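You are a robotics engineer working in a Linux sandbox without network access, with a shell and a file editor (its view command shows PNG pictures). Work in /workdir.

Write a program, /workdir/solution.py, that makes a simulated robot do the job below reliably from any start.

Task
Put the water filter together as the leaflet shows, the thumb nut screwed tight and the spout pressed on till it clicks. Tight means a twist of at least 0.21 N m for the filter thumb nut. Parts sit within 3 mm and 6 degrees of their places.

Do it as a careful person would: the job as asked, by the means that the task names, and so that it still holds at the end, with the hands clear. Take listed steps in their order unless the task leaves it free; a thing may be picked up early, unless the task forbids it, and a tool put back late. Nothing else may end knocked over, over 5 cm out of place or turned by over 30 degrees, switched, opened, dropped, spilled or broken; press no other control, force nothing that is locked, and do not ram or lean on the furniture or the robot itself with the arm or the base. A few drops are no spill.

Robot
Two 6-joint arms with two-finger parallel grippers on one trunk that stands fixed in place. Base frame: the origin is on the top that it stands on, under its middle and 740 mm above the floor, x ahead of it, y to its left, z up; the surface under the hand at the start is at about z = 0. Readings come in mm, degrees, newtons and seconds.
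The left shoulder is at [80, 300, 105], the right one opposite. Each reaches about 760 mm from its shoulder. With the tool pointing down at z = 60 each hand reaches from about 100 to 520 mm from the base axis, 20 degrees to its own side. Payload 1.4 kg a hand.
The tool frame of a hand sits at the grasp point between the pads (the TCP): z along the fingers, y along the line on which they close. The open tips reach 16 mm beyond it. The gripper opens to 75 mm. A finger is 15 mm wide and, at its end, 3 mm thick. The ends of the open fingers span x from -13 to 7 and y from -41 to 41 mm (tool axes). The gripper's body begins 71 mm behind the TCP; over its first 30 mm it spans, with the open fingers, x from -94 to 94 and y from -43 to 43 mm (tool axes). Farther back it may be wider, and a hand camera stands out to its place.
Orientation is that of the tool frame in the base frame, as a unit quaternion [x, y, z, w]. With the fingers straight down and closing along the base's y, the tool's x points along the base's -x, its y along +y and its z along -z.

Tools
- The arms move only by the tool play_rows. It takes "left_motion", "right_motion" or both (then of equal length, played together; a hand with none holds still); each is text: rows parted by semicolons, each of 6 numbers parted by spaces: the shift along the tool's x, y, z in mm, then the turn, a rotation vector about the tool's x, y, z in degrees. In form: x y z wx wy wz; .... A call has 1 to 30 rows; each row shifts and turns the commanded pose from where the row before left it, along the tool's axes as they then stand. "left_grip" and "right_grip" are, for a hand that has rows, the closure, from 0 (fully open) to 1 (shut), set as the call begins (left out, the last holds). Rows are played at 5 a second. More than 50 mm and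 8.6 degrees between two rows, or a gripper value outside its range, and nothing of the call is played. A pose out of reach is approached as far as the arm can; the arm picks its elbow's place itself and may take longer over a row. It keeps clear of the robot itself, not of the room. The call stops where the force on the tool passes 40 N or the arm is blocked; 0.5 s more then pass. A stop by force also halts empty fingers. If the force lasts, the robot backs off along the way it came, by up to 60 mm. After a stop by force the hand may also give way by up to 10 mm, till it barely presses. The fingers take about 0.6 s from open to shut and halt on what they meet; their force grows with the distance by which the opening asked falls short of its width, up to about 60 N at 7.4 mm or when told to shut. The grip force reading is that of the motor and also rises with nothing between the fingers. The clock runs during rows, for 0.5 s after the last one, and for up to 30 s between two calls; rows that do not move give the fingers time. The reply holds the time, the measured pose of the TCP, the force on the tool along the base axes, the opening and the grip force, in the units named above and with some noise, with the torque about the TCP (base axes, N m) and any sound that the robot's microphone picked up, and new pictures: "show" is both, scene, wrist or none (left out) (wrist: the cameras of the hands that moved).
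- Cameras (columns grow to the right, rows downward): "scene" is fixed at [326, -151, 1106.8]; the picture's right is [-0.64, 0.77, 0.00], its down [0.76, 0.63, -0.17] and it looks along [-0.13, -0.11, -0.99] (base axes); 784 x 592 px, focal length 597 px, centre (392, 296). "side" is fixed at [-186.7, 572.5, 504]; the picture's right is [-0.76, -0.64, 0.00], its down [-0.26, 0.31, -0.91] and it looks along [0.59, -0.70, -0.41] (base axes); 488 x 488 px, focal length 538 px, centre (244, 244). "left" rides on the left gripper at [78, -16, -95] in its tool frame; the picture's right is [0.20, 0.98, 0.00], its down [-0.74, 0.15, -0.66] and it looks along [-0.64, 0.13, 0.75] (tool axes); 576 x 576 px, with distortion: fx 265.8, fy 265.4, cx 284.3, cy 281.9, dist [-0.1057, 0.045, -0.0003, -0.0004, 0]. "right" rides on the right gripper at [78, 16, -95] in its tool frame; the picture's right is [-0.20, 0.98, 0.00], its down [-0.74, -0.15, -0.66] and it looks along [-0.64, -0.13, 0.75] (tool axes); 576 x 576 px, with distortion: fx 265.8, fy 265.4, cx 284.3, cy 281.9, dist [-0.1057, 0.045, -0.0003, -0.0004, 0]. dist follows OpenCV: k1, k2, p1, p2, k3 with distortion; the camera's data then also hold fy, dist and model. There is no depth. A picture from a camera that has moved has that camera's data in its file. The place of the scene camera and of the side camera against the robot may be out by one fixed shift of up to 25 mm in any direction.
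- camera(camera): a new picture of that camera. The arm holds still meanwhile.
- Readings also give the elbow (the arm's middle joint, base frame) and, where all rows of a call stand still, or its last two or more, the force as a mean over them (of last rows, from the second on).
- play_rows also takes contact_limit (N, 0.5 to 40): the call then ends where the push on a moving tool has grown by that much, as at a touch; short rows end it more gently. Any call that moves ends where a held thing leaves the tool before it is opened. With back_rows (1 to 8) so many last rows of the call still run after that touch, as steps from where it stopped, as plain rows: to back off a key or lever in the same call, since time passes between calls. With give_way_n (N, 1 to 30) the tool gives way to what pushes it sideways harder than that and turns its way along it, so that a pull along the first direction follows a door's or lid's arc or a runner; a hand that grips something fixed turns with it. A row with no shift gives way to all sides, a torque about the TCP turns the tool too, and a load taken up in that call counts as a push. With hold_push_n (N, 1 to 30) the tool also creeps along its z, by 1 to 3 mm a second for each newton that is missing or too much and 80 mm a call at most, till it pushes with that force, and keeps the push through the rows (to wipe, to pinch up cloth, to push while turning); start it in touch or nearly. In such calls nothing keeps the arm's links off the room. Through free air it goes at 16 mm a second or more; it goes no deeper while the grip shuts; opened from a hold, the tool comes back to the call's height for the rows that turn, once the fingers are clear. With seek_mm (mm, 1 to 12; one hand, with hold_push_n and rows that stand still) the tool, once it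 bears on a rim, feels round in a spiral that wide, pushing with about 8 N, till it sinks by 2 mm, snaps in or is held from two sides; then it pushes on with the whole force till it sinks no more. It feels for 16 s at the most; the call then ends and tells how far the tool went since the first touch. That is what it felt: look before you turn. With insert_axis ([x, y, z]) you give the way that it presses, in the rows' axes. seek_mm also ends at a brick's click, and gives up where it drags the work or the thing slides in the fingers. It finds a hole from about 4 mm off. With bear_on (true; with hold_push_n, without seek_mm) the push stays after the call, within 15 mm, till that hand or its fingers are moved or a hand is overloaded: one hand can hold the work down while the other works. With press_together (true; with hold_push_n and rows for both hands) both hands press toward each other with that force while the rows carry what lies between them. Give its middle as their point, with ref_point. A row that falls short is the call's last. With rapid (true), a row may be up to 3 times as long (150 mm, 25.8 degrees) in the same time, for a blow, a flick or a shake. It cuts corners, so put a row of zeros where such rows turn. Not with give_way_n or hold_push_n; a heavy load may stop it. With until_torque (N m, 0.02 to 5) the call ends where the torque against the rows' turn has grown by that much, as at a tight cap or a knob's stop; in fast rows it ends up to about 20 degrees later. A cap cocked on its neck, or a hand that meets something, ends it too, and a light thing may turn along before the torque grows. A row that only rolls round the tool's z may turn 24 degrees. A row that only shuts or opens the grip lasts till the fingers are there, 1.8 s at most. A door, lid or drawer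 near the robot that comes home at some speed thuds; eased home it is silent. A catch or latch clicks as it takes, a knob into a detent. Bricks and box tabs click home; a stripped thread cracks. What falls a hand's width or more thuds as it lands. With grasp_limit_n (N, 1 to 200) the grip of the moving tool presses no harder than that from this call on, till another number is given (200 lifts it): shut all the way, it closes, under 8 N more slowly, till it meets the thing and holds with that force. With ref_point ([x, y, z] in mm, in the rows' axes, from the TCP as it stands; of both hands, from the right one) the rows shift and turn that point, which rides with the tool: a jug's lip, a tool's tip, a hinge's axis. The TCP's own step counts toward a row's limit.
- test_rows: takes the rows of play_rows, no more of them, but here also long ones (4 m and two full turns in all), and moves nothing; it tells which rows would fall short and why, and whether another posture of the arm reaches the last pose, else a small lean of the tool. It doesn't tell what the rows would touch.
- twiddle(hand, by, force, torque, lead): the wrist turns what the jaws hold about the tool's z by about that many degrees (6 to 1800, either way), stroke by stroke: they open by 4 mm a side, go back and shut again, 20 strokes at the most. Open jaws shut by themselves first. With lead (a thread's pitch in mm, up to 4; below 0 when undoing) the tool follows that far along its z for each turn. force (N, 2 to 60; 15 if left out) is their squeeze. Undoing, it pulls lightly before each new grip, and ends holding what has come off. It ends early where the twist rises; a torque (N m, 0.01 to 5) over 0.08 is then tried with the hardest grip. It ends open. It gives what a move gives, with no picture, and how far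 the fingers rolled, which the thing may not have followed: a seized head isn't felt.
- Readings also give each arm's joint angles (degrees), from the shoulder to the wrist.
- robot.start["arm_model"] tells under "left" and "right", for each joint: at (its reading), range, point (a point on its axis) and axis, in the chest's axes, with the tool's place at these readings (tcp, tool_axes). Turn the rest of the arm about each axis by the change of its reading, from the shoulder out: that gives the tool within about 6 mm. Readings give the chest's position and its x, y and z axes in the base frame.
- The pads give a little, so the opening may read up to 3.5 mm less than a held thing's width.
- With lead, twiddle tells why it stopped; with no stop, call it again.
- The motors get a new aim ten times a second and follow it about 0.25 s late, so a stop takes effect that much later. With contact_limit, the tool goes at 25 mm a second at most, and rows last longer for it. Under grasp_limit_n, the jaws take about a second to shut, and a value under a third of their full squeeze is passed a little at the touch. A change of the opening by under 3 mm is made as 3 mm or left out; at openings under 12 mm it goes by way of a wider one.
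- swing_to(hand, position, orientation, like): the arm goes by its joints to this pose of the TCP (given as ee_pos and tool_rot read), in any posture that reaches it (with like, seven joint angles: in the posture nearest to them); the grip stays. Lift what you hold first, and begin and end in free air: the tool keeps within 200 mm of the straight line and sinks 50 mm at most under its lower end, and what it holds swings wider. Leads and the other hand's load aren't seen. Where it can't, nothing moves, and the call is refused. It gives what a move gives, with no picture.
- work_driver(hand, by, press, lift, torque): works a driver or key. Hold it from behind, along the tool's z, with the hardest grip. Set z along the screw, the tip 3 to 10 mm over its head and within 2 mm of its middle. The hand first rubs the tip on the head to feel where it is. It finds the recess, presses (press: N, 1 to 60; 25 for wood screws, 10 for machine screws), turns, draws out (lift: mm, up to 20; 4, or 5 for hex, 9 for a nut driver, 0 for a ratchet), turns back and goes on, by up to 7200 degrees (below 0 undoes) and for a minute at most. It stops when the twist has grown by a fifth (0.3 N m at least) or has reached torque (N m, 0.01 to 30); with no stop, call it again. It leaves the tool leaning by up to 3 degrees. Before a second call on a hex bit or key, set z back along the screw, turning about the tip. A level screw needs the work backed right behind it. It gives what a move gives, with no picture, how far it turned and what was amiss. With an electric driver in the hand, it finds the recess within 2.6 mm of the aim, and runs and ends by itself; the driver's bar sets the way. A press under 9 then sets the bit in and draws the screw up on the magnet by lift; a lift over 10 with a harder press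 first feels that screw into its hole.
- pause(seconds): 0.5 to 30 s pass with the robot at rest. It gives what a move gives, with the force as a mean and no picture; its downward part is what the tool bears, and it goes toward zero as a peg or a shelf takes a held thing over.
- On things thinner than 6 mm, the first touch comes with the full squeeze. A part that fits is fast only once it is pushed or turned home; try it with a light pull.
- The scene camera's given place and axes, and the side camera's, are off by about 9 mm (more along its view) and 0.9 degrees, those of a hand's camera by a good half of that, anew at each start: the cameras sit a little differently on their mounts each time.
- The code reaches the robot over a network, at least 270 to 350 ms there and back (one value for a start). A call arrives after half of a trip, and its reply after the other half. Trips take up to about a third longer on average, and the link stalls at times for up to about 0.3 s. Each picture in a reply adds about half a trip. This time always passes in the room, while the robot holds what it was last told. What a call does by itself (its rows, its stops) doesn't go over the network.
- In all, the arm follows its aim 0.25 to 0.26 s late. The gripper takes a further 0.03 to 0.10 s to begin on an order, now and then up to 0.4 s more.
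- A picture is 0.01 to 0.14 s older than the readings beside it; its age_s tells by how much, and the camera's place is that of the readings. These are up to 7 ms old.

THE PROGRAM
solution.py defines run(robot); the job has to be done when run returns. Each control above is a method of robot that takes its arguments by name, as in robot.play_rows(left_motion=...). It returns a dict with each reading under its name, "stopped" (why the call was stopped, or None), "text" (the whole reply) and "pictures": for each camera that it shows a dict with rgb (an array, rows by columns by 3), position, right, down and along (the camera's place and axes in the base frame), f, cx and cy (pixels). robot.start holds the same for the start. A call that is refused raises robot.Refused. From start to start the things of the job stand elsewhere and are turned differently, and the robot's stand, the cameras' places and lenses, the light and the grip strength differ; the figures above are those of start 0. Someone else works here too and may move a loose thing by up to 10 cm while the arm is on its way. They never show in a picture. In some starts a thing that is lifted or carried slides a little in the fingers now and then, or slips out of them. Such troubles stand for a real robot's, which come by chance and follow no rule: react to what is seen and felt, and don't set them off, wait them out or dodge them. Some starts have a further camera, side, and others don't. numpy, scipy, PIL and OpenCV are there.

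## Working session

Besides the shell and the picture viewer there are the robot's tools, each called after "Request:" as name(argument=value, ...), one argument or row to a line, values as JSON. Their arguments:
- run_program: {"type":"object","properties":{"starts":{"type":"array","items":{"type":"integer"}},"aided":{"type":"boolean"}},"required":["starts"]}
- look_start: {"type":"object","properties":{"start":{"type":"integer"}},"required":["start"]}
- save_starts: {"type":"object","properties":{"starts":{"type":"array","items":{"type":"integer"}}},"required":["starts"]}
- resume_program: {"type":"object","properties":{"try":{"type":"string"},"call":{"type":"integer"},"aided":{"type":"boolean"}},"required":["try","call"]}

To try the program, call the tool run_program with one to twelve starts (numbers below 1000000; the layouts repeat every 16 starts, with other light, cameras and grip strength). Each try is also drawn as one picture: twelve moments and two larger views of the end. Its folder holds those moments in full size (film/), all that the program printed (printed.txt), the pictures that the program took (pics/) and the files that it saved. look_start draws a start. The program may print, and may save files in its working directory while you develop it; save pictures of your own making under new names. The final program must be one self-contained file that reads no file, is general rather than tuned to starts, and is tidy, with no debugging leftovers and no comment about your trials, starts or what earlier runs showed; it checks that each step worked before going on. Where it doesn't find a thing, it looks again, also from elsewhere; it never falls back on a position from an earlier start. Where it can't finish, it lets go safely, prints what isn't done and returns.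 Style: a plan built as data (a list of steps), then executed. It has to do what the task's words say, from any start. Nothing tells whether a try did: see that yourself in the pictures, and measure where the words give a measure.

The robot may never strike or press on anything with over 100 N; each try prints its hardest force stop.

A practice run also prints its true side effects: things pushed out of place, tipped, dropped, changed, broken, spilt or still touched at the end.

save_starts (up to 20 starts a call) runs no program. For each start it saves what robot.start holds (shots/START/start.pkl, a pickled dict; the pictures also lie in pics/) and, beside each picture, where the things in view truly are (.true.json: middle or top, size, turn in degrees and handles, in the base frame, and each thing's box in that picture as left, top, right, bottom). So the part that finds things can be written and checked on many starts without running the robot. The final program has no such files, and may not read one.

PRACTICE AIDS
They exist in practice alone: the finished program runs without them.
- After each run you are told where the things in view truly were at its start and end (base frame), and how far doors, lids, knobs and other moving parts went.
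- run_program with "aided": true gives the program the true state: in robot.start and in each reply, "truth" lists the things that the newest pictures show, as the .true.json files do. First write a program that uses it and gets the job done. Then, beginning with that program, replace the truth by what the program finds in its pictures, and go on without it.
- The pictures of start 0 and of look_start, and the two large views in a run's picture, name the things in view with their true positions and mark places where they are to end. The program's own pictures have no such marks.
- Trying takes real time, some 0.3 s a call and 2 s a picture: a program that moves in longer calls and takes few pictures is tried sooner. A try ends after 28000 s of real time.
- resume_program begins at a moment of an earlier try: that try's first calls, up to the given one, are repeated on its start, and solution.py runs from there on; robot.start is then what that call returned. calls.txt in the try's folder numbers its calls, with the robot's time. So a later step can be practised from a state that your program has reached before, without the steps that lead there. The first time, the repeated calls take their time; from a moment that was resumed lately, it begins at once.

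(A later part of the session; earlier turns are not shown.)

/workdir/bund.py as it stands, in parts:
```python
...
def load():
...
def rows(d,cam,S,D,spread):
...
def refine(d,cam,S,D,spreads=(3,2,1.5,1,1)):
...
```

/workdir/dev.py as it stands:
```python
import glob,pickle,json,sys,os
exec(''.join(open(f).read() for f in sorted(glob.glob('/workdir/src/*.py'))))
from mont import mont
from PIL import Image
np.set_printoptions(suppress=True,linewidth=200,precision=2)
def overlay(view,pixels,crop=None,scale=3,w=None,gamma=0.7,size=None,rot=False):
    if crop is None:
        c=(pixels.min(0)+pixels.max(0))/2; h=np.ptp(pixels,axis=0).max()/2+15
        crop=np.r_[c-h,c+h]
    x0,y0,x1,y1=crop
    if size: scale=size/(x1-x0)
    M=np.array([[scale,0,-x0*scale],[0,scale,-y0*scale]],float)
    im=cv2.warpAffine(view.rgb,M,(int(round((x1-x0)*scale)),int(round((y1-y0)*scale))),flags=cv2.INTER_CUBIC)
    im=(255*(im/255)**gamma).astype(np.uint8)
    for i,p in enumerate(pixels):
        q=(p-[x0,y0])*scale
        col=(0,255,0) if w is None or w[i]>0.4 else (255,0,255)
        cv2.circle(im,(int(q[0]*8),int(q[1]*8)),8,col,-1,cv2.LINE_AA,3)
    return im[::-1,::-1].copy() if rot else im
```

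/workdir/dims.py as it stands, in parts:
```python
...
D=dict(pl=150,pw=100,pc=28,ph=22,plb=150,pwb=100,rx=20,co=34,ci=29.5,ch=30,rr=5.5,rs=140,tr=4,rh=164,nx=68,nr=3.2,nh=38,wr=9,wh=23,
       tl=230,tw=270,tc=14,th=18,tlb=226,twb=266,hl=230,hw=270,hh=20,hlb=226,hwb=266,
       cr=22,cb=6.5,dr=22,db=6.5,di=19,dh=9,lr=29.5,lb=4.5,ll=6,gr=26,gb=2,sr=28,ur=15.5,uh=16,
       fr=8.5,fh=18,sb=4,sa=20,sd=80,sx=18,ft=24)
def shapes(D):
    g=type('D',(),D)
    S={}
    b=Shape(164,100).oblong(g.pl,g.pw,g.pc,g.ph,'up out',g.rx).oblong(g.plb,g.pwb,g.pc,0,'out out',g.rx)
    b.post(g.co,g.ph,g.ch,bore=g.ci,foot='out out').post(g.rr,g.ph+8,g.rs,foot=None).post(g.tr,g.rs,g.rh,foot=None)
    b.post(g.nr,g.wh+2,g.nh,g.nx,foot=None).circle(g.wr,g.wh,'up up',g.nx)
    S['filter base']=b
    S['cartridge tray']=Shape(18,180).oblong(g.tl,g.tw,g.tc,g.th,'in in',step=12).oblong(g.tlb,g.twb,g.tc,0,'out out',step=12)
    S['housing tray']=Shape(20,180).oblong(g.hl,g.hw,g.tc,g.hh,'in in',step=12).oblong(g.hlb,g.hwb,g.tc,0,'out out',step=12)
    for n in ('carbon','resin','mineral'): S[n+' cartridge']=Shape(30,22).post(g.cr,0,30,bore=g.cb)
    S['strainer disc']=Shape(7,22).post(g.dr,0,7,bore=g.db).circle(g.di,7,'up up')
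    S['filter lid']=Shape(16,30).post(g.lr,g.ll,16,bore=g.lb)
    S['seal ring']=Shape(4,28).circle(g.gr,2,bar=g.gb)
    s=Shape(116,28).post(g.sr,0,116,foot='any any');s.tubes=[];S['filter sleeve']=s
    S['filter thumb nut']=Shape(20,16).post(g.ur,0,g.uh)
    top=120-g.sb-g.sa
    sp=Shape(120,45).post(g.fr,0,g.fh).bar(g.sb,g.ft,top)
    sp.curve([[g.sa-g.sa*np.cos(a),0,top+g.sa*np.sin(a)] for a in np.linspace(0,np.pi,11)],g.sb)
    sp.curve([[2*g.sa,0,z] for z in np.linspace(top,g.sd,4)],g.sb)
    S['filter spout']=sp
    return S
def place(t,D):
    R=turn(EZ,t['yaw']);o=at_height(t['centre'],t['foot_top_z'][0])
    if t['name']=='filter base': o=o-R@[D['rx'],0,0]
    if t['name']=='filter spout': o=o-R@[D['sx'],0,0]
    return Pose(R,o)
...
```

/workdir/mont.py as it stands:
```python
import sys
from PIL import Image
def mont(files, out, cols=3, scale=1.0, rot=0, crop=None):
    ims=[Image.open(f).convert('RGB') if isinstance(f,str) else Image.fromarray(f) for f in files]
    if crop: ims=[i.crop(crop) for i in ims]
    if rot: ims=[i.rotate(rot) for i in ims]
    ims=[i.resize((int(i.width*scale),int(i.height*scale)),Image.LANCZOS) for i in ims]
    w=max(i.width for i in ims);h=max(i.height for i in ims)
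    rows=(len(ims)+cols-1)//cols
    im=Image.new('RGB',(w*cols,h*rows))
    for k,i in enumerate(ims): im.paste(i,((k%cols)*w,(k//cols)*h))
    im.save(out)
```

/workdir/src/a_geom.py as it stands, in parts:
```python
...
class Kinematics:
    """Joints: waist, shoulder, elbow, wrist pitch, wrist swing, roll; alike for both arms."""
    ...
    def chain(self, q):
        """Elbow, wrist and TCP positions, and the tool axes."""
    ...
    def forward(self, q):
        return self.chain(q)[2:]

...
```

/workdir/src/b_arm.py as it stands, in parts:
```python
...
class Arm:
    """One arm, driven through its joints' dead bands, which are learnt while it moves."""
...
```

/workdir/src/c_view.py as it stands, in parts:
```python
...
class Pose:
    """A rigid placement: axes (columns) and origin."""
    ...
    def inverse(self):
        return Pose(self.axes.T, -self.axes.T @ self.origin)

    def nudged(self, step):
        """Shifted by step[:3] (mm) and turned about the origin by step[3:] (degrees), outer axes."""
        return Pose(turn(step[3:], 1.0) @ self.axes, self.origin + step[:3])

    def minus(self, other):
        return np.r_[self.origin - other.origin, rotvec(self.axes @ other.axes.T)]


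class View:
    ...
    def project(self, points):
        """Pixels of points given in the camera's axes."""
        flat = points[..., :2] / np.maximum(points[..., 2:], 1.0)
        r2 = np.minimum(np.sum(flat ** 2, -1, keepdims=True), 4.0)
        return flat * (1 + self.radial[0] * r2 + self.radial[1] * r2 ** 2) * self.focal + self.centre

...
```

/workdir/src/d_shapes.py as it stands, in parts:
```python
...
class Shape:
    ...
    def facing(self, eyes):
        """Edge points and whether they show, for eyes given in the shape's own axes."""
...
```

View /workdir/v/a.png

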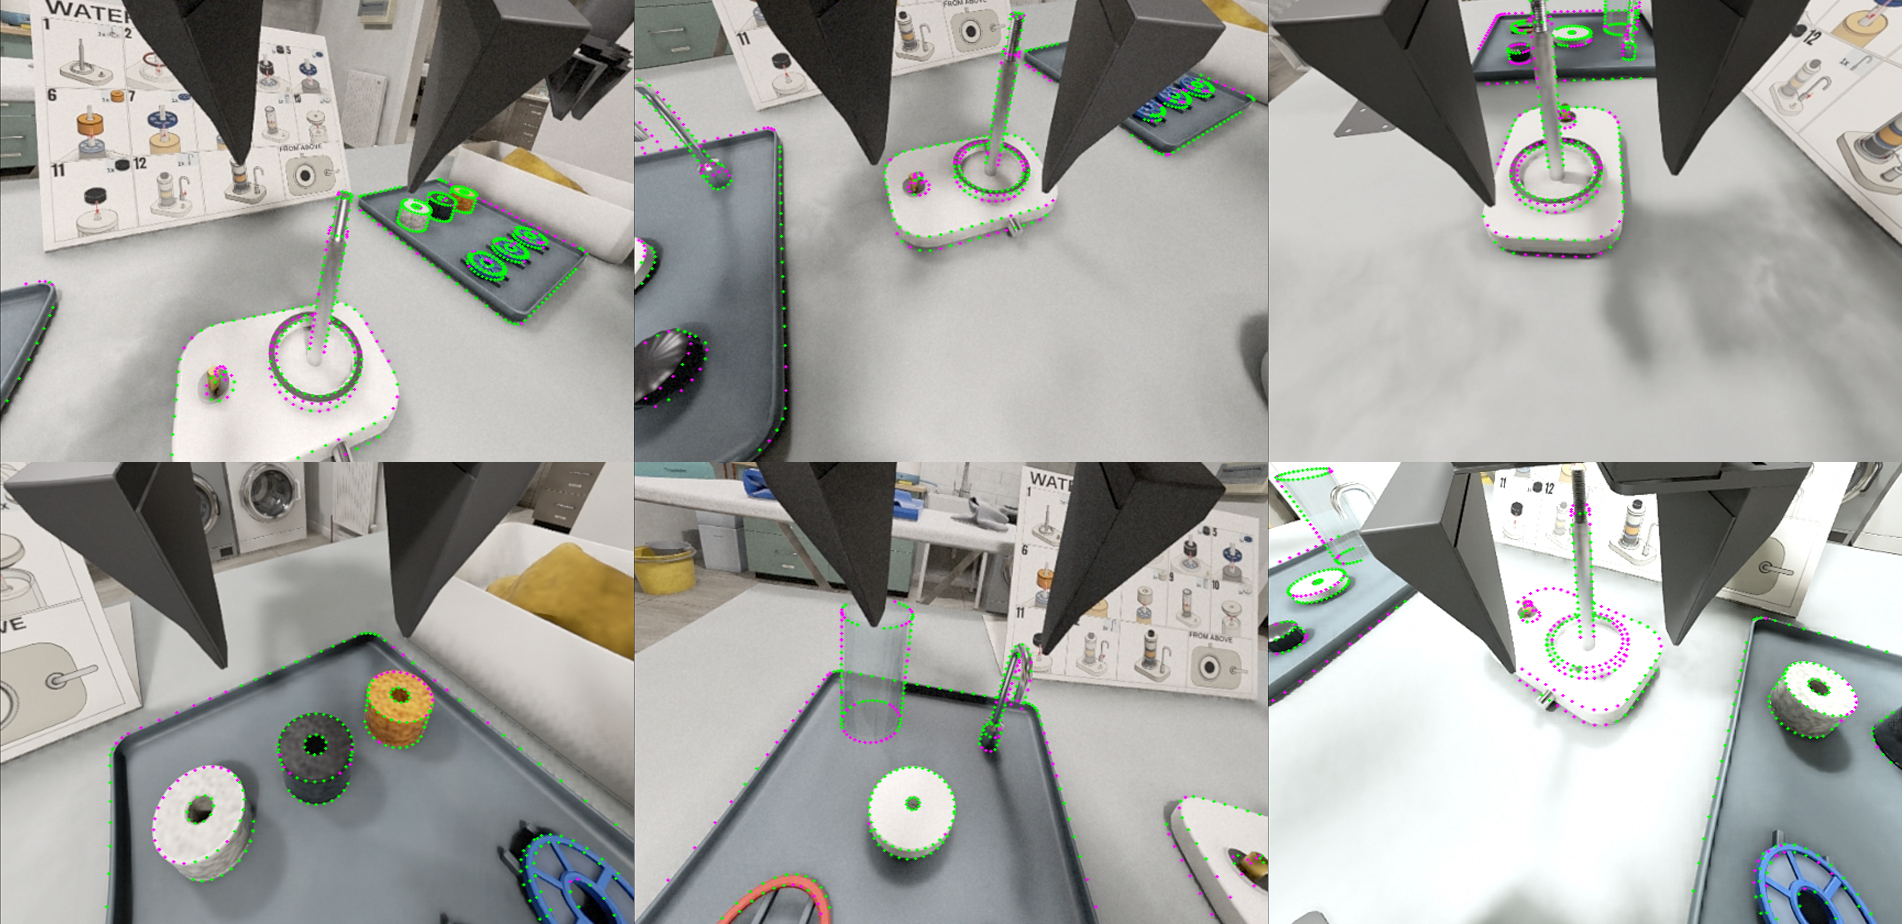

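```bash
cd /workdir && cat > bund2.py <<'EOF'
from bund import *
import dims
data=load()
for d,c in zip(data,pickle.load(open('cams.pkl','rb'))): d['cam']=Pose(c['axes'],c['origin'])
if os.path.exists('D.pkl'): D.update(pickle.load(open('D.pkl','rb')))
else: D.update(hh=15,ph=20,ch=29,uh=15)
fixed=['cr','rh','pl','gr','sr']
keys=[k for k in D if k not in fixed]
allk={}
def tkey(d,t): return (d['run'],t['name'],tuple(t['centre']),t['yaw'])
delta={}
import bund
def place2(t,D):
    p=place(t,D);return p.nudged(t.get('dx',np.zeros(6)))
bund.place=place2
for d in data:
    d['truth']=[allk.setdefault(tkey(d,t),dict(t,dx=np.zeros(6))) for t in d['truth']]
TK={id(t):i for i,t in enumerate(allk.values())}
nk=len(keys);n=nk+3*len(TK)
for spread in eval(sys.argv[1]):
    S=shapes(D);Sd=[shapes(dict(D,**{k:D[k]+1e-3})) for k in keys]
    H=np.zeros((n,n));b=np.zeros(n);keep=[]
    for d in data:
        d['cam'],r=refine(d,d['cam'],S,D,(spread,))
        r=rows(d,d['cam'],S,D,spread);d['r']=r
        if r is None: continue
        d['good']=np.mean((r['w']>0.4)&(np.abs(r['off'])<1))
        if d['good']<0.5 or len(r['w'])<100: continue
        tl=[t for t in d['truth'] if t['name'] in S]
        Jx=np.zeros((len(r['w']),n));a=0
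        for k,idx,W,T,nm in r['o']:
            sl=slice(a,a+len(idx));a+=len(idx);s,p,_=r['things'][k];t=tl[k]
            for j,kk in enumerate(keys):
                s2=Sd[j][nm]
                if s2.pieces.shape!=s.pieces.shape or (np.array_equal(s2.pieces,s.pieces)and kk not in('rx','sx')): continue
                p2=place2(t,dict(D,**{kk:D[kk]+1e-3}))
                W2=p2(s2.facing(p2.inverse()(d['cam'].origin))[0][idx])
                Jx[sl,j]=np.sum(r['G'][sl]*(W2-W),1)/1e-3
            c=nk+3*TK[id(t)]
            Jx[sl,c:c+2]=r['G'][sl,:2];Jx[sl,c+2]=np.cross(W-p.origin,r['G'][sl])[:,2]*np.pi/180
        w=r['w']/(1+(r['off']/spread)**2)
        Jc=r['J'];Hc=Jc.T@(Jc*w[:,None])+np.eye(6)*.01;B=Jx.T@(Jc*w[:,None]);K=B@np.linalg.inv(Hc)
        H+=Jx.T@(Jx*w[:,None])-K@B.T;b+=Jx.T@(w*r['off'])-K@(Jc.T@(w*r['off']))
    pr=np.r_[np.full(nk,1/2.**2),np.full(n-nk,30/0.3**2/10)]
    b[nk:]-=pr[nk:]*np.concatenate([t['dx'][[0,1,5]] for t in allk.values()])
    x=np.linalg.solve(H+np.diag(pr),b)*1.3
    for j,k in enumerate(keys): D[k]+=x[j]
    for i,t in enumerate(allk.values()): t['dx'][[0,1,5]]+=x[nk+3*i:nk+3*i+3]
    print(spread,np.mean([d.get('good',0) for d in data]))
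print({k:round(float(v),2) for k,v in D.items()})
pickle.dump(dict(D),open('D.pkl','wb'))
pickle.dump([d['cam'].__dict__ for d in data],open('cams.pkl','wb'))
pickle.dump([dict(run=d['run'],i=d['i'],side=d['side'],tag=d['tag'],q=d['q'],cq=d['cq'],M=d['M'].__dict__,cam=d['cam'].__dict__,good=d.get('good',0),
   H=None if d['r'] is None else d['r']['J'].T@(d['r']['J']*(d['r']['w']/(1+d['r']['off']**2))[:,None])) for d in data],open('poses.pkl','wb'))
ims=[]
for i,nm in ((7,'filter base'),(15,'filter base'),(27,'filter base'),(139,'filter spout'),(149,'filter thumb nut'),(145,'filter lid'),(162,'strainer disc'),(41,'filter sleeve')):
    r=data[i]['r'];a=0
    for k,idx,W,T,n_ in r['o']:
        sl=slice(a,a+len(idx));a+=len(idx)
        if n_==nm: ims.append(overlay(data[i]['view'],r['px'][sl],size=460,w=(r['w']*(np.abs(r['off'])<1))[sl],rot=True));break
mont(ims,'v/a.png',cols=4)
EOF
time python3 bund2.py "(3,3,2.5,2,2,1.5,1.5,1,1)"
```

```text
3 0.5691760408799204
3 0.6302560247643366
2.5 0.674111240973099
2 0.715445722984862
2 0.7286008395683946
1.5 0.7523344448281875
1.5 0.756161997651715
1 0.768967153407784
1 0.7687579563658314
{'pl': 150.0, 'pw': 100.06, 'pc': 26.31, 'ph': 20.56, 'plb': 146.22, 'pwb': 96.49, 'rx': 19.65, 'co': 34.66, 'ci': 30.52, 'ch': 31.94, 'rr': 5.79, 'rs': 140.28, 'tr': 3.38, 'rh': 164.0, 'nx': 68.7, 'nr': 0.06, 'nh': 39.09, 'wr': 7.14, 'wh': 26.5, 'tl': 224.26, 'tw': 265.72, 'tc': 13.25, 'th': 17.55, 'tlb': 222.78, 'twb': 264.19, 'hl': 225.42, 'hw': 265.83, 'hh': 17.8, 'hlb': 230.22, 'hwb': 259.91, 'cr': 22.0, 'cb': 6.13, 'dr': 22.16, 'db': 6.18, 'di': 19.38, 'dh': 9.0, 'lr': 29.68, 'lb': 4.08, 'll': 7.19, 'gr': 26.0, 'gb': 2.49, 'sr': 28.0, 'ur': 15.57, 'uh': 18.06, 'fr': 8.76, 'fh': 23.93, 'sb': 3.62, 'sa': 20.34, 'sd': 80.0, 'sx': 17.7, 'ft':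 24.08}
real	0m50.602s
user	1m32.254s
sys	0m1.042s
```

View /workdir/v/a.png

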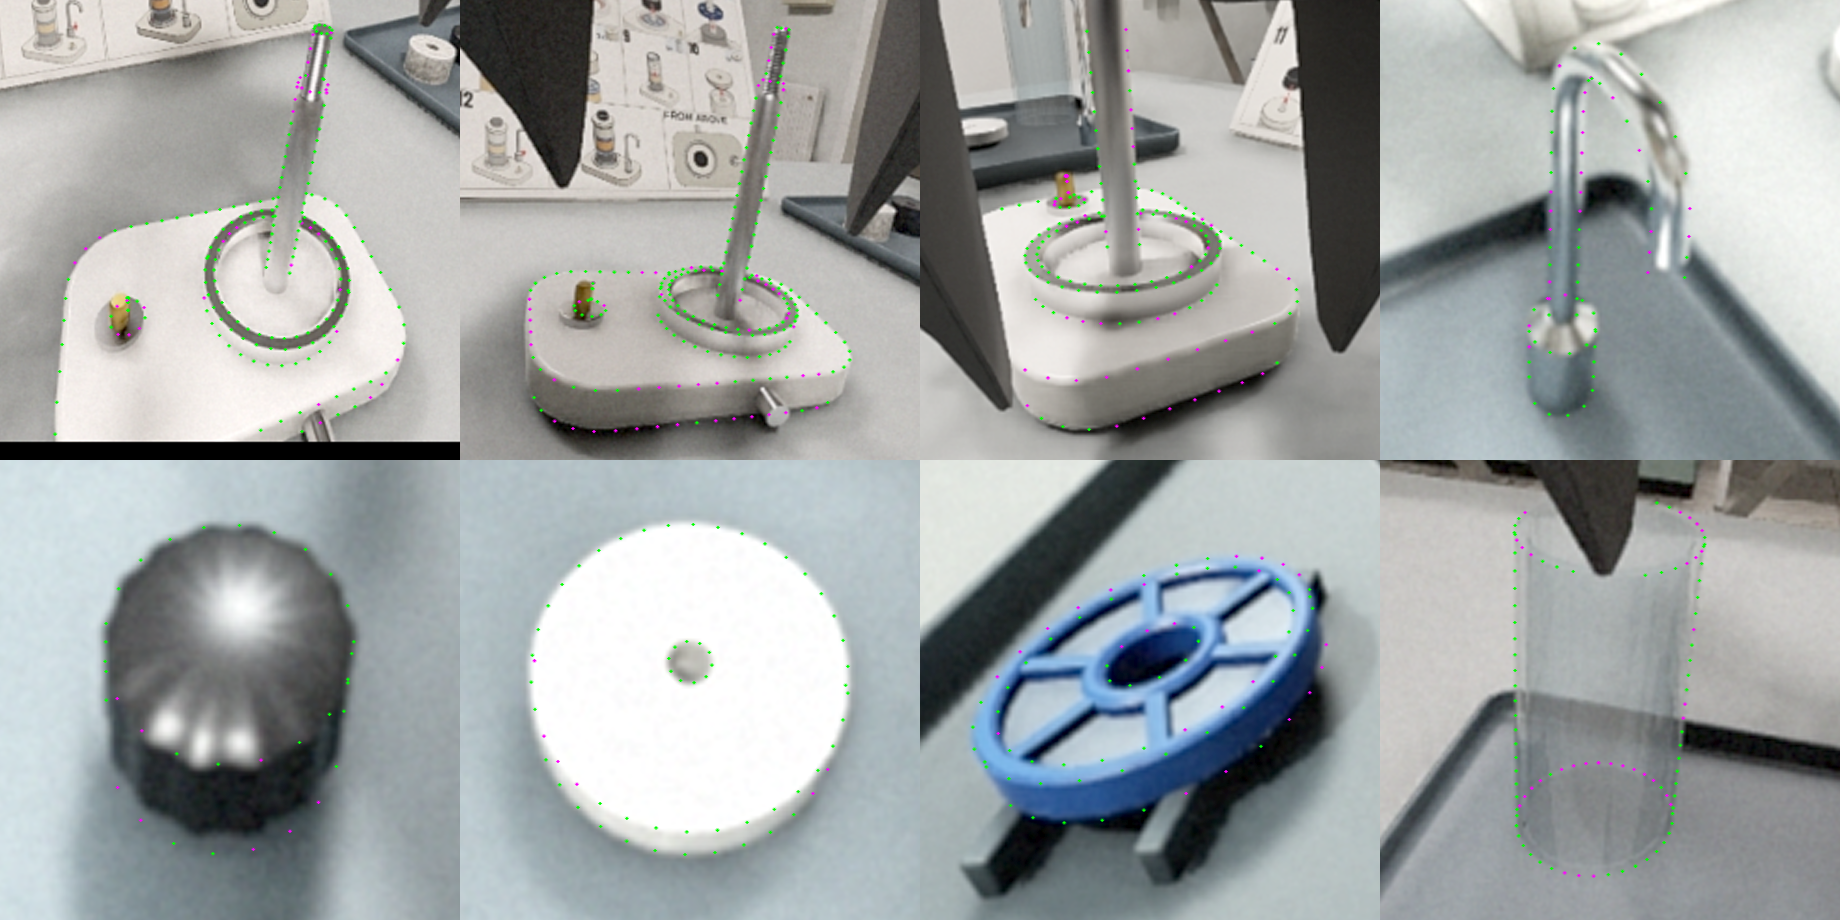

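```bash
cd /workdir && sed -i "s/post(g.ur,0,g.uh)/post(g.ur,g.ul,g.uh)/; s/ur=15.5,/ur=15.5,ul=5,/" dims.py && python3 - <<'EOF'
import pickle
D=pickle.load(open('D.pkl','rb'));D.update(nx=72,nr=3.2,wr=9.5,wh=23,nh=38,rs=134,tr=4,rr=5.5,ul=5,sa=20,sb=4,hlb=224,hwb=264,gb=2.2,plb=148,pwb=98);pickle.dump(D,open('D.pkl','wb'))
EOF
python3 bund2.py "(2,1.5,1.5,1,1,0.8,0.8)" | tail -2; cat > zoom.py <<'EOF'
from bund import *
D.update(pickle.load(open('D.pkl','rb')));S=shapes(D)
data=load()
for d,c in zip(data,pickle.load(open('cams.pkl','rb'))): d['cam']=Pose(c['axes'],c['origin'])
def z(i,nm,pt,half):
    d=data[i];r=rows(d,d['cam'],S,D,1)
    p=place([t for t in d['truth'] if t['name']==nm][0],D);C=d['cam'].inverse()(p(pt));c=d['view'].project(C);h=half*266/C[2]
    return overlay(d['view'],r['px'],np.r_[c-h,c+h],size=380,w=r['w']*(np.abs(r['off'])<1),rot=True)
ims=[z(i,'filter base',[72,0,28],22) for i in (7,15,16,115,114)]+[z(i,'filter base',[0,0,145],28) for i in (7,15,12,115,53)]
ims+=[z(i,'filter spout',[20,0,95],40) for i in (137,139,140,41,43)]
mont(ims,'v/a.png',cols=5)
EOF
python3 zoom.py
```

```text
0.8 0.7824423015426238
{'pl': 150.0, 'pw': 99.96, 'pc': 26.19, 'ph': 20.84, 'plb': 146.09, 'pwb': 97.06, 'rx': 19.7, 'co': 34.65, 'ci': 30.51, 'ch': 32.26, 'rr': 5.8, 'rs': 134.19, 'tr': 3.68, 'rh': 164.0, 'nx': 72.07, 'nr': 3.15, 'nh': 38.92, 'wr': 9.62, 'wh': 26.3, 'tl': 224.27, 'tw': 265.78, 'tc': 12.99, 'th': 17.51, 'tlb': 222.83, 'twb': 263.8, 'hl': 225.54, 'hw': 265.88, 'hh': 17.78, 'hlb': 228.67, 'hwb': 261.58, 'cr': 22.0, 'cb': 6.11, 'dr': 22.18, 'db': 6.16, 'di': 19.35, 'dh': 9.0, 'lr': 29.68, 'lb': 4.07, 'll': 7.26, 'gr': 26.0, 'gb': 2.5, 'sr': 28.0, 'ur': 15.56, 'ul': 4.27, 'uh': 18.22, 'fr': 8.79, 'fh': 24.16, 'sb': 3.78, 'sa': 20.3, 'sd': 79.99, 'sx': 17.68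, 'ft': 24.14}Traceback (most recent call last):
  File "/workdir/zoom.py", line 9, in <module>
    ims=[z(i,'filter base',[72,0,28],22) for i in (7,15,16,115,114)]+[z(i,'filter base',[0,0,145],28) for i in (7,15,12,115,53)]
         ~^^^^^^^^^^^^^^^^^^^^^^^^^^^^^^
  File "/workdir/zoom.py", line 8, in z
    return overlay(d['view'],r['px'],np.r_[c-h,c+h],size=380,w=r['w']*(np.abs(r['off'])<1),rot=True)
                             ~^^^^^^
TypeError: 'NoneType' object is not subscriptable
```

View /workdir/v/a.png

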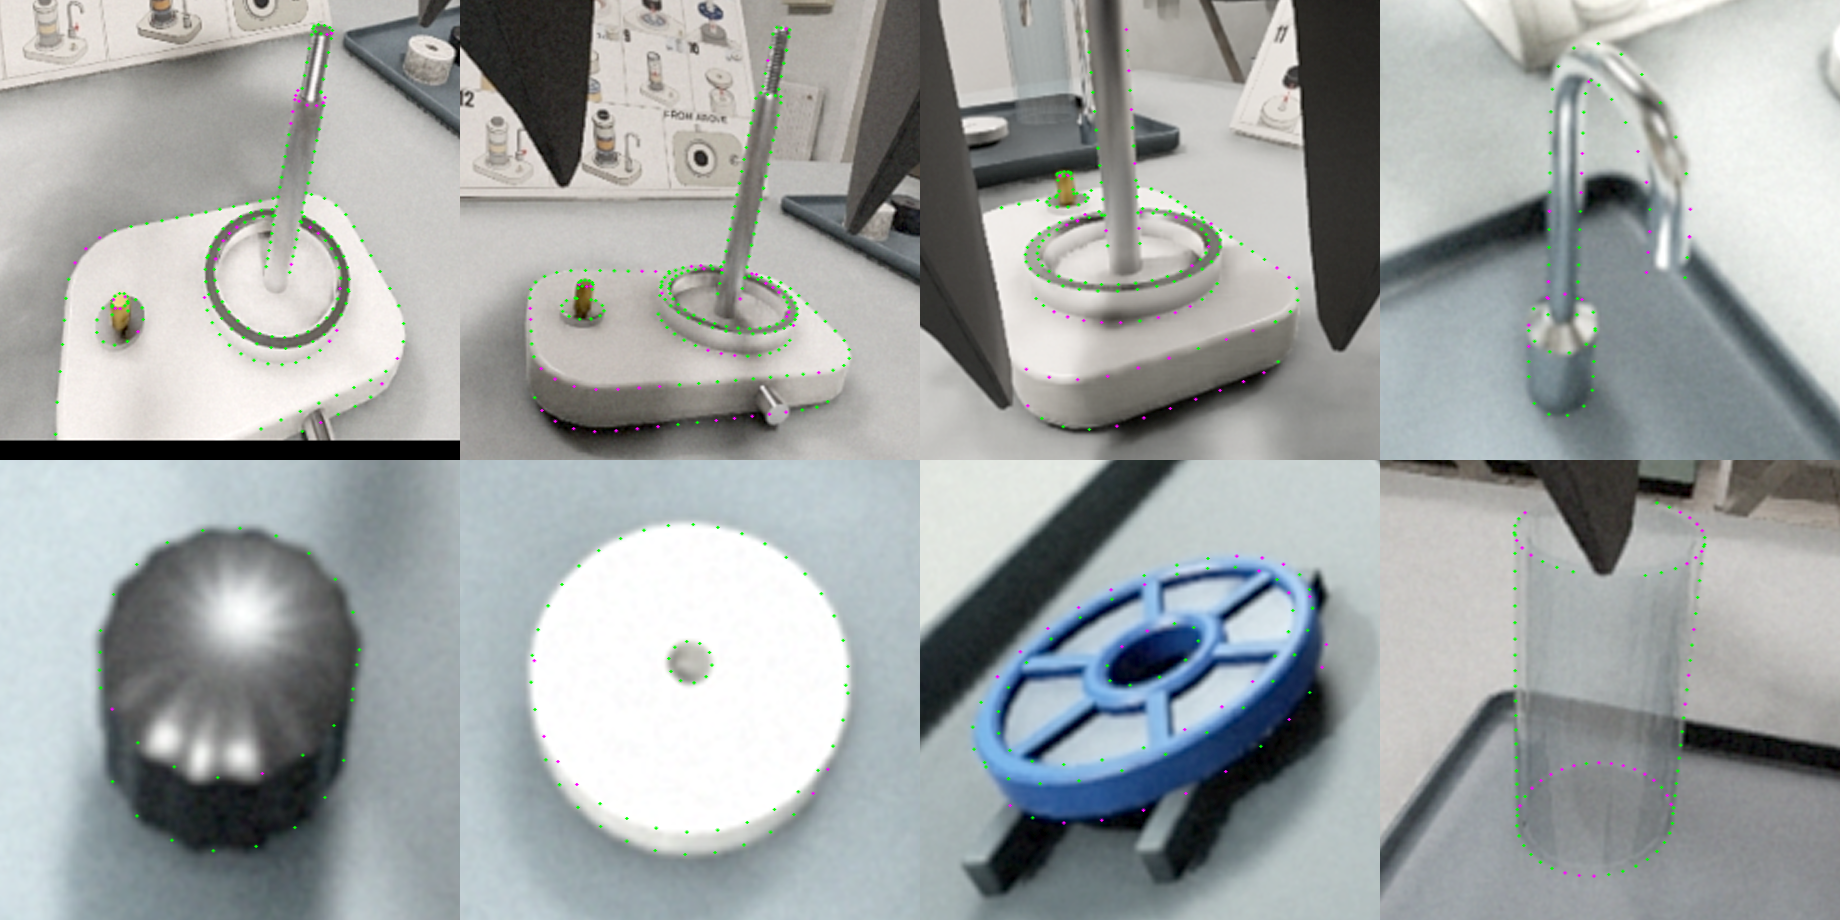

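```bash
cd /workdir
cat > errm.py <<'EOF'
from dev import *
P=[d for d in pickle.load(open('poses.pkl','rb')) if d['good']>0.7 and d['H'] is not None and d['H'][0,0]>20]
def grav(kin,q):
    # unit gravity levers for masses at elbow, wrist, hand
    def pts(q):
        e,w,t,a=kin.chain(q);return np.array([e[2],w[2],(t+a@[-40,0,-110])[2]])
    z=pts(q);return np.array([(pts(q+0.01*e)-z)/np.radians(0.01) for e in np.eye(6)])@np.array([1.0,1.0,1.0])/100
for mode in ('off','off+sag','off+sag+base','off+sag+back','all'):
  print(mode)
  for run in ('007_start7','007_start9','007_start0','005_start15'):
    for sd in (1,-1):
        Q=[d for d in P if d['run']==run and d['side']==sd]
        if len(Q)<8: continue
        kin=Kinematics(sd);M=Pose(**Q[0]['M'])
        G=[grav(kin,d['q']) for d in Q]
        def errs(x):
            out=[]
            for d,g in zip(Q,G):
                q=d['q']+x[:6]
                if 'sag' in mode or mode=='all': q=q-x[12:18]*g
                if ('back' in mode or mode=='all') and d['cq'] is not None: q=q-x[24:30]*np.clip((d['cq']-d['q'])/Arm.BAND,-1,1)
                p,a=kin.forward(q);T=Pose(a,p)
                if 'base' in mode or mode=='all':
                    T=Pose(None,kin.foot)*Pose().nudged(x[18:24])*Pose(None,-kin.foot)*T
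                out.append(Pose(**d['cam']).minus(T*M.nudged(x[6:12])))
            return np.array(out)
        W=[np.linalg.cholesky(np.linalg.inv(np.linalg.inv(d['H'])+np.diag([.7,.7,.7,.2,.2,.2])**2)).T for d in Q]
        pr=np.r_[[3]*6,[.7]*3,[.2]*3,[1]*6,[3]*3,[.5]*3,[.5]*6]
        x=least_squares(lambda x:np.r_[np.concatenate([w@e for w,e in zip(W,errs(x))]),x/pr],np.zeros(30),loss='soft_l1').x
        e=errs(x)
        print(' ',run,sd,len(Q),'res',1.48*np.median(np.abs(e),0),'off',x[:6],('sag',x[12:18]) if mode!='off' else '')
        if mode=='all': print('     mount',x[6:12],'base',x[18:24],'back',x[24:])
EOF
python3 errm.py 2>&1 | sed 's/array//g'
```

```text
off
  007_start7 1 25 res [1.55 1.83 1.73 0.4  0.37 0.27] off [ 0.03 -0.82  0.77 -0.86 -1.88  1.38] 
  007_start7 -1 21 res [1.86 3.34 3.21 0.94 0.49 0.18] off [-0.31  1.38 -0.65  1.44 -1.38 -0.83] 
  007_start9 1 12 res [4.13 1.16 0.36 0.67 0.32 0.22] off [-1.99 -0.13 -1.04 -1.59  2.25  0.76] 
  007_start9 -1 25 res [1.83 2.6  1.26 0.27 0.23 0.14] off [ 0.6   0.34  0.01  1.2  -0.97 -6.  ] 
  007_start0 1 14 res [2.29 1.65 1.24 0.41 0.37 0.11] off [-1.02 -0.61  0.3  -1.58  0.5  -0.09] 
  007_start0 -1 18 res [0.84 0.79 1.92 0.13 0.17 0.06] off [ 0.28 -1.69  1.43 -1.57 -0.67 -0.82] 
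  005_start15 1 24 res [3.33 6.16 1.35 0.97 0.44 0.13] off [-1.06 -1.55  0.34 -1.06  2.16 -0.31] 
  005_start15 -1 16 res [1.35 0.79 0.66 0.72 0.35 0.2 ] off [-0.2   0.17  0.17  0.33  0.03 -1.73] 
off+sag
  007_start7 1 25 res [1.45 2.17 1.35 0.34 0.35 0.28] off [ 0.05 -1.44  1.77 -0.99 -1.89  1.37] ('sag', ([-0.  ,  0.15, -0.2 ,  0.63,  0.48, -0.04]))
  007_start7 -1 21 res [1.22 2.24 1.99 0.77 0.46 0.17] off [-0.32  0.85 -6.36  1.33 -1.47 -0.81] ('sag', ([ 0.  ,  0.05,  1.05,  0.75, -0.77,  0.  ]))
  007_start9 1 12 res [1.92 1.25 0.44 0.33 0.34 0.22] off [-1.47 -2.29 -3.76 -1.73  1.98  0.39] ('sag', ([-0.  ,  0.15,  0.77, -1.07,  0.28, -0.01]))
  007_start9 -1 25 res [1.79 2.48 1.38 0.39 0.23 0.14] off [ 0.62  0.25 -1.37  1.23 -0.95 -6.01] ('sag', ([-0.  ,  0.01,  0.28, -0.05,  0.24, -0.01]))
  007_start0 1 14 res [1.06 1.34 0.44 0.3  0.26 0.11] off [-0.89 -2.72  2.67 -2.04  0.5  -0.15] ('sag', ([-0.  ,  0.21, -0.28,  0.19,  0.54,  0.01]))
  007_start0 -1 18 res [0.75 0.52 1.5  0.19 0.21 0.08] off [ 0.37 -2.11  0.39 -1.08 -0.77 -0.9 ] ('sag', ([-0.  ,  0.15,  0.06,  0.76,  0.75,  0.01]))
  005_start15 1 24 res [2.33 6.87 1.01 0.71 0.47 0.13] off [-1.24 -2.91  0.38 -1.04  2.31 -0.18] ('sag', ([-0.  ,  0.25,  0.12, -0.56,  0.77, -0.02]))
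  005_start15 -1 16 res [0.89 0.89 0.77 0.53 0.42 0.2 ] off [-0.19 -0.54 -1.76  0.1  -0.03 -1.75] ('sag', ([0.  , 0.07, 0.35, 0.71, 0.26, 0.  ]))
off+sag+base
  007_start7 1 25 res [0.43 0.4  0.49 0.15 0.17 0.18] off [ 0.5   0.01 -1.36 -1.36 -2.47  1.15] ('sag', ([ 0.  ,  0.11,  0.31,  0.32,  0.38, -0.03]))
  007_start7 -1 21 res [0.67 0.76 0.45 0.11 0.15 0.17] off [ 0.39  0.58 -0.63  1.25 -1.24 -1.6 ] ('sag', ([-0.  ,  0.06,  0.23,  0.43,  0.53,  0.  ]))
  007_start9 1 12 res [1.49 0.39 0.28 0.1  0.14 0.26] off [-0.35 -0.13 -3.1  -2.43  2.3  -0.6 ] ('sag', ([ 0.  ,  0.05,  0.48,  0.06,  0.44, -0.01]))
  007_start9 -1 25 res [0.45 0.35 0.37 0.13 0.13 0.14] off [ 0.4  -0.25 -1.08  1.75 -0.84 -5.9 ] ('sag', ([-0.  ,  0.08,  0.26,  0.29,  0.58, -0.01]))
  007_start0 1 14 res [0.33 0.42 0.37 0.18 0.23 0.14] off [ 0.1   0.16  0.28 -2.76  0.07 -0.97] ('sag', ([ 0.  ,  0.06, -0.  ,  0.48,  0.5 , -0.  ]))
  007_start0 -1 18 res [0.58 0.47 0.44 0.09 0.16 0.08] off [ 0.33 -0.18 -1.99 -1.05 -0.86 -0.8 ] ('sag', ([0.  , 0.06, 0.29, 0.16, 0.37, 0.01]))
  005_start15 1 24 res [0.63 0.37 0.81 0.1  0.15 0.13] off [-0.32  0.34 -1.93 -2.85  2.   -1.04] ('sag', ([-0.  ,  0.08,  0.5 , -0.08,  0.94, -0.  ]))
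  005_start15 -1 16 res [0.6  0.79 0.28 0.09 0.17 0.17] off [-0.15  0.43 -0.58  0.09  0.29 -2.  ] ('sag', ([-0.  ,  0.06,  0.2 ,  0.4 ,  0.4 , -0.  ]))
off+sag+back
  007_start7 1 25 res [1.31 1.66 0.96 0.43 0.3  0.15] off [ 0.05 -1.31  2.29 -0.69 -1.85  1.36] ('sag', ([ 0.  ,  0.14, -0.35,  0.58,  0.64, -0.03]))
  007_start7 -1 21 res [1.   1.78 2.38 0.76 0.43 0.16] off [-0.31  0.93 -6.07  1.29 -1.52 -0.77] ('sag', ([-0.  ,  0.07,  0.97,  0.79, -0.17, -0.  ]))
  007_start9 1 12 res [1.36 0.86 0.44 0.35 0.46 0.09] off [-1.42 -2.29 -3.91 -1.66  1.99  0.33] ('sag', ([ 0.  ,  0.16,  0.78, -1.09,  0.32, -0.01]))
  007_start9 -1 25 res [0.98 1.44 1.44 0.33 0.2  0.1 ] off [ 0.11  0.58 -2.04  1.13 -0.82 -5.57] ('sag', ([ 0.  ,  0.02,  0.29,  0.18, -0.62, -0.02]))
  007_start0 1 14 res [0.93 1.1  0.78 0.33 0.18 0.18] off [-0.91 -2.79  2.6  -1.85  0.56 -0.25] ('sag', ([ 0.  ,  0.23, -0.27, -0.1 ,  0.36,  0.01]))
  007_start0 -1 18 res [0.86 0.48 1.49 0.18 0.18 0.03] off [ 0.41 -1.86  0.26 -0.98 -0.81 -0.94] ('sag', ([ 0.  ,  0.12,  0.05,  0.74,  0.99, -0.01]))
  005_start15 1 24 res [2.33 6.87 1.01 0.71 0.47 0.13] off [-1.24 -2.91  0.38 -1.04  2.31 -0.18] ('sag', ([-0.  ,  0.25,  0.12, -0.56,  0.77, -0.02]))
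  005_start15 -1 16 res [0.89 0.89 0.77 0.53 0.42 0.2 ] off [-0.19 -0.54 -1.76  0.1  -0.03 -1.75] ('sag', ([0.  , 0.07, 0.35, 0.71, 0.26, 0.  ]))
all
  007_start7 1 25 res [0.45 0.35 0.38 0.08 0.15 0.1 ] off [ 0.46  0.12 -1.09 -1.18 -2.41  1.16] ('sag', ([ 0.  ,  0.1 ,  0.23,  0.25,  0.55, -0.03]))
     mount [ 0.28  0.18 -0.76  0.03  0.18 -0.04] base [-4.72  3.51  0.48  0.27 -0.87  0.01] back [ 0.08  0.05 -0.    0.04  0.08 -0.03]
  007_start7 -1 21 res [0.51 0.38 0.43 0.08 0.11 0.1 ] off [ 0.39  0.91 -0.09  1.41 -1.19 -1.6 ] ('sag', ([-0.  ,  0.06,  0.07,  0.5 ,  0.41, -0.  ]))
     mount [ 0.17  0.24 -0.06  0.08  0.14 -0.03] base [ 7.03 -0.3  -1.46  0.2  -1.54  0.01] back [0.25 0.07 0.02 0.06 0.27 0.09]
  007_start9 1 12 res [0.51 0.29 0.21 0.08 0.09 0.05] off [-0.42 -0.06 -1.94 -2.39  1.98 -0.47] ('sag', ([-0.  ,  0.05,  0.29, -0.04,  0.47, -0.  ]))
     mount [ 0.36 -0.41  0.07 -0.1   0.06  0.06] base [-12.14  -3.2   -0.47  -0.24  -0.67  -0.01] back [0.23 0.06 0.01 0.05 0.25 0.03]
  007_start9 -1 25 res [0.45 0.37 0.28 0.1  0.13 0.1 ] off [ 0.31 -0.19 -1.56  1.77 -0.79 -5.83] ('sag', ([-0.  ,  0.08,  0.34,  0.29,  0.63, -0.  ]))
     mount [ 0.22 -0.21 -0.02 -0.1   0.36  0.05] base [ 7.7  -3.1  -1.21  0.04 -0.61  0.01] back [0.13 0.04 0.07 0.05 0.07 0.05]
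  007_start0 1 14 res [0.48 0.19 0.55 0.06 0.2  0.05] off [ 0.03  0.26  0.85 -2.66 -0.   -0.97] ('sag', ([ 0.  ,  0.06, -0.1 ,  0.45,  0.34, -0.01]))
     mount [ 0.02 -0.04 -0.51 -0.09  0.02  0.01] base [-10.81  -1.33   1.9   -0.08  -0.96   0.  ] back [0.2  0.12 0.08 0.07 0.3  0.07]
  007_start0 -1 18 res [0.41 0.24 0.29 0.05 0.14 0.05] off [ 0.3  -0.19 -2.05 -0.98 -0.82 -0.76] ('sag', ([-0.  ,  0.04,  0.27,  0.11,  0.51, -0.01]))
     mount [ 0.4  -0.07  0.03 -0.09  0.03  0.03] base [-7.56 -0.42 -1.33  0.16 -0.29  0.01] back [ 0.14 -0.02  0.02  0.09  0.15  0.06]
  005_start15 1 24 res [0.63 0.37 0.81 0.1  0.15 0.13] off [-0.32  0.34 -1.93 -2.85  2.   -1.04] ('sag', ([-0.  ,  0.08,  0.5 , -0.08,  0.94, -0.  ]))
     mount [ 0.13 -0.45 -0.5  -0.21 -0.04  0.08] base [-10.81  -3.56   2.81  -0.3   -1.27  -0.01] back [0. 0. 0. 0. 0. 0.]
  005_start15 -1 16 res [0.6  0.79 0.28 0.09 0.17 0.17] off [-0.15  0.43 -0.58  0.09  0.29 -2.  ] ('sag', ([-0.  ,  0.06,  0.2 ,  0.4 ,  0.4 , -0.  ]))
     mount [-0.06  0.19 -0.08 -0.02  0.02 -0.02] base [ 1.53 -1.4  -0.68  0.4  -1.27 -0.  ] back [0. 0. 0. 0. 0. 0.]
```

```bash
cd /workdir
python3 - <<'EOF'
from dev import *
for s in range(16):
    st=pickle.load(open(f'shots/{s}/start.pkl','rb'))
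    T={}
    for c in ('scene','left','right'):
        for t in json.load(open(f'shots/{s}/pics/000_{c}.true.json'))['things']: T[t['name']]=t
    f=lambda n:(tuple(int(v) for v in T[n]['centre'][:2])+(int(T[n].get('yaw',0)),)) if n in T else None
    print(s,np.round(st['left_ee_pos']).astype(int),np.round(st['right_ee_pos']).astype(int),'base',f('filter base'),'ht',f('housing tray'),'ct',f('cartridge tray'),'leaf',f('filter leaflet'))
L=pickle.load(open('runs/007_start0/log.pkl','rb'))
print({(tuple(t['centre']),t['yaw']) for l in L for t in l['truth'] if t['name']=='filter base'})
EOF
cat runs/007_start0/printed.txt | tail -5 | cut -c1-300
```

```text
0 [399 292 113] [ 188 -628  114] base (348, -243, -57) ht (296, 70, -89) ct (330, -540, -90) leaf None
1 [399 293 115] [ 188 -629  116] base (333, -204, 96) ht (315, 131, -82) ct (330, -490, -90) leaf None
2 [399 293 114] [ 188 -629  116] base (298, -250, -25) ht (288, 93, -89) ct (330, -490, -90) leaf None
3 [398 292 115] [ 400 -293  122] base (326, 80, 178) ht (291, 384, -76) ct (330, -240, -90) leaf (569, 158, -90)
4 [399 293 114] [ 399 -293  122] base (285, -258, -4) ht (225, 79, -73) ct (280, -540, -90) leaf (535, -339, -88)
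5 [400 292 115] [ 187 -628  116] base (300, -262, -20) ht (274, 139, -82) ct (280, -490, -90) leaf None
6 [399 293 117] [ 157 -537  123] base (347, -240, -119) ht (285, 84, -74) ct (330, -540, -90) leaf None
7 [400 291 116] [ 400 -293  122] base (266, 103, 78) ht (311, 382, -96) ct (330, -240, -90) leaf None
8 [398 293 116] [ 188 -628  116] base (356, -237, -90) ht (317, 77, -95) ct (330, -540, -90) leaf None
9 [397 292 116] [ 157 -537  123] base (305, -233, 83) ht (240, 99, -82) ct (280, -490, -90) leaf None
10 [397 292 109] [ 157 -536  128] base (277, -211, -43) ht (267, 101, -93) ct (280, -490, -90) leaf None
11 [400 292 118] [ 400 -292  124] base (382, -215, 82) ht (280, 173, -101) ct (330, -440, -90) leaf (597, -111, -90)
12 [399 293 115] [ 187 -628  118] base (321, -191, 136) ht (251, 101, -103) ct (280, -490, -90) leaf None
13 [399 293 116] [ 400 -293  122] base (321, -220, -171) ht (283, 145, -98) ct (330, -440, -90) leaf (588, -161, -92)
14 [398 293 117] [ 159 -537  123] base (286, -193, -2) ht (224, 100, -95) ct (280, -490, -90) leaf None
15 [398 292 128] [ 400 -292  125] base (356, 71, 15) ht (267, 356, -90) ct (330, -240, -90) leaf None
{((472.0, -216.0, 82.0), -134.0), ((415.0, -221.0, 82.0), -92.0), ((348.0, -243.0, 82.0), -57.0)}
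r carbon [ 380. -540.  130.] None ['row 2 (row 2: joint 4 at its end (1 is at the shoulder); short by 28.0 mm and 4.0 degrees)']
r carbon [ 380. -540.  130.] None ['row 2 (row 2: joint 4 at its end (1 is at the shoulder); short by 11.0 mm and 2.0 degrees)']
r carbon [ 380. -540.   65.] stopped in row 3 (right hand): the arm was blocked; the commanded pose is now the measured one ['row 2 (row 2: joint 4 at its end (1 is at the shoulder); short by 8.0 mm and 1.0 degrees)']
r carbon [ 380. -540.   70.] None ['row 6 (row 6: joint 4 at its end (1 is at the shoulder); short by 30.0 mm and 6.0 degrees)']
r carbon [ 380. -540.   70.] None ['row 5 (row 5: joint 4 at its end (1 is at the shoulder); short by 6.0 mm and 2.0 degrees)']
```

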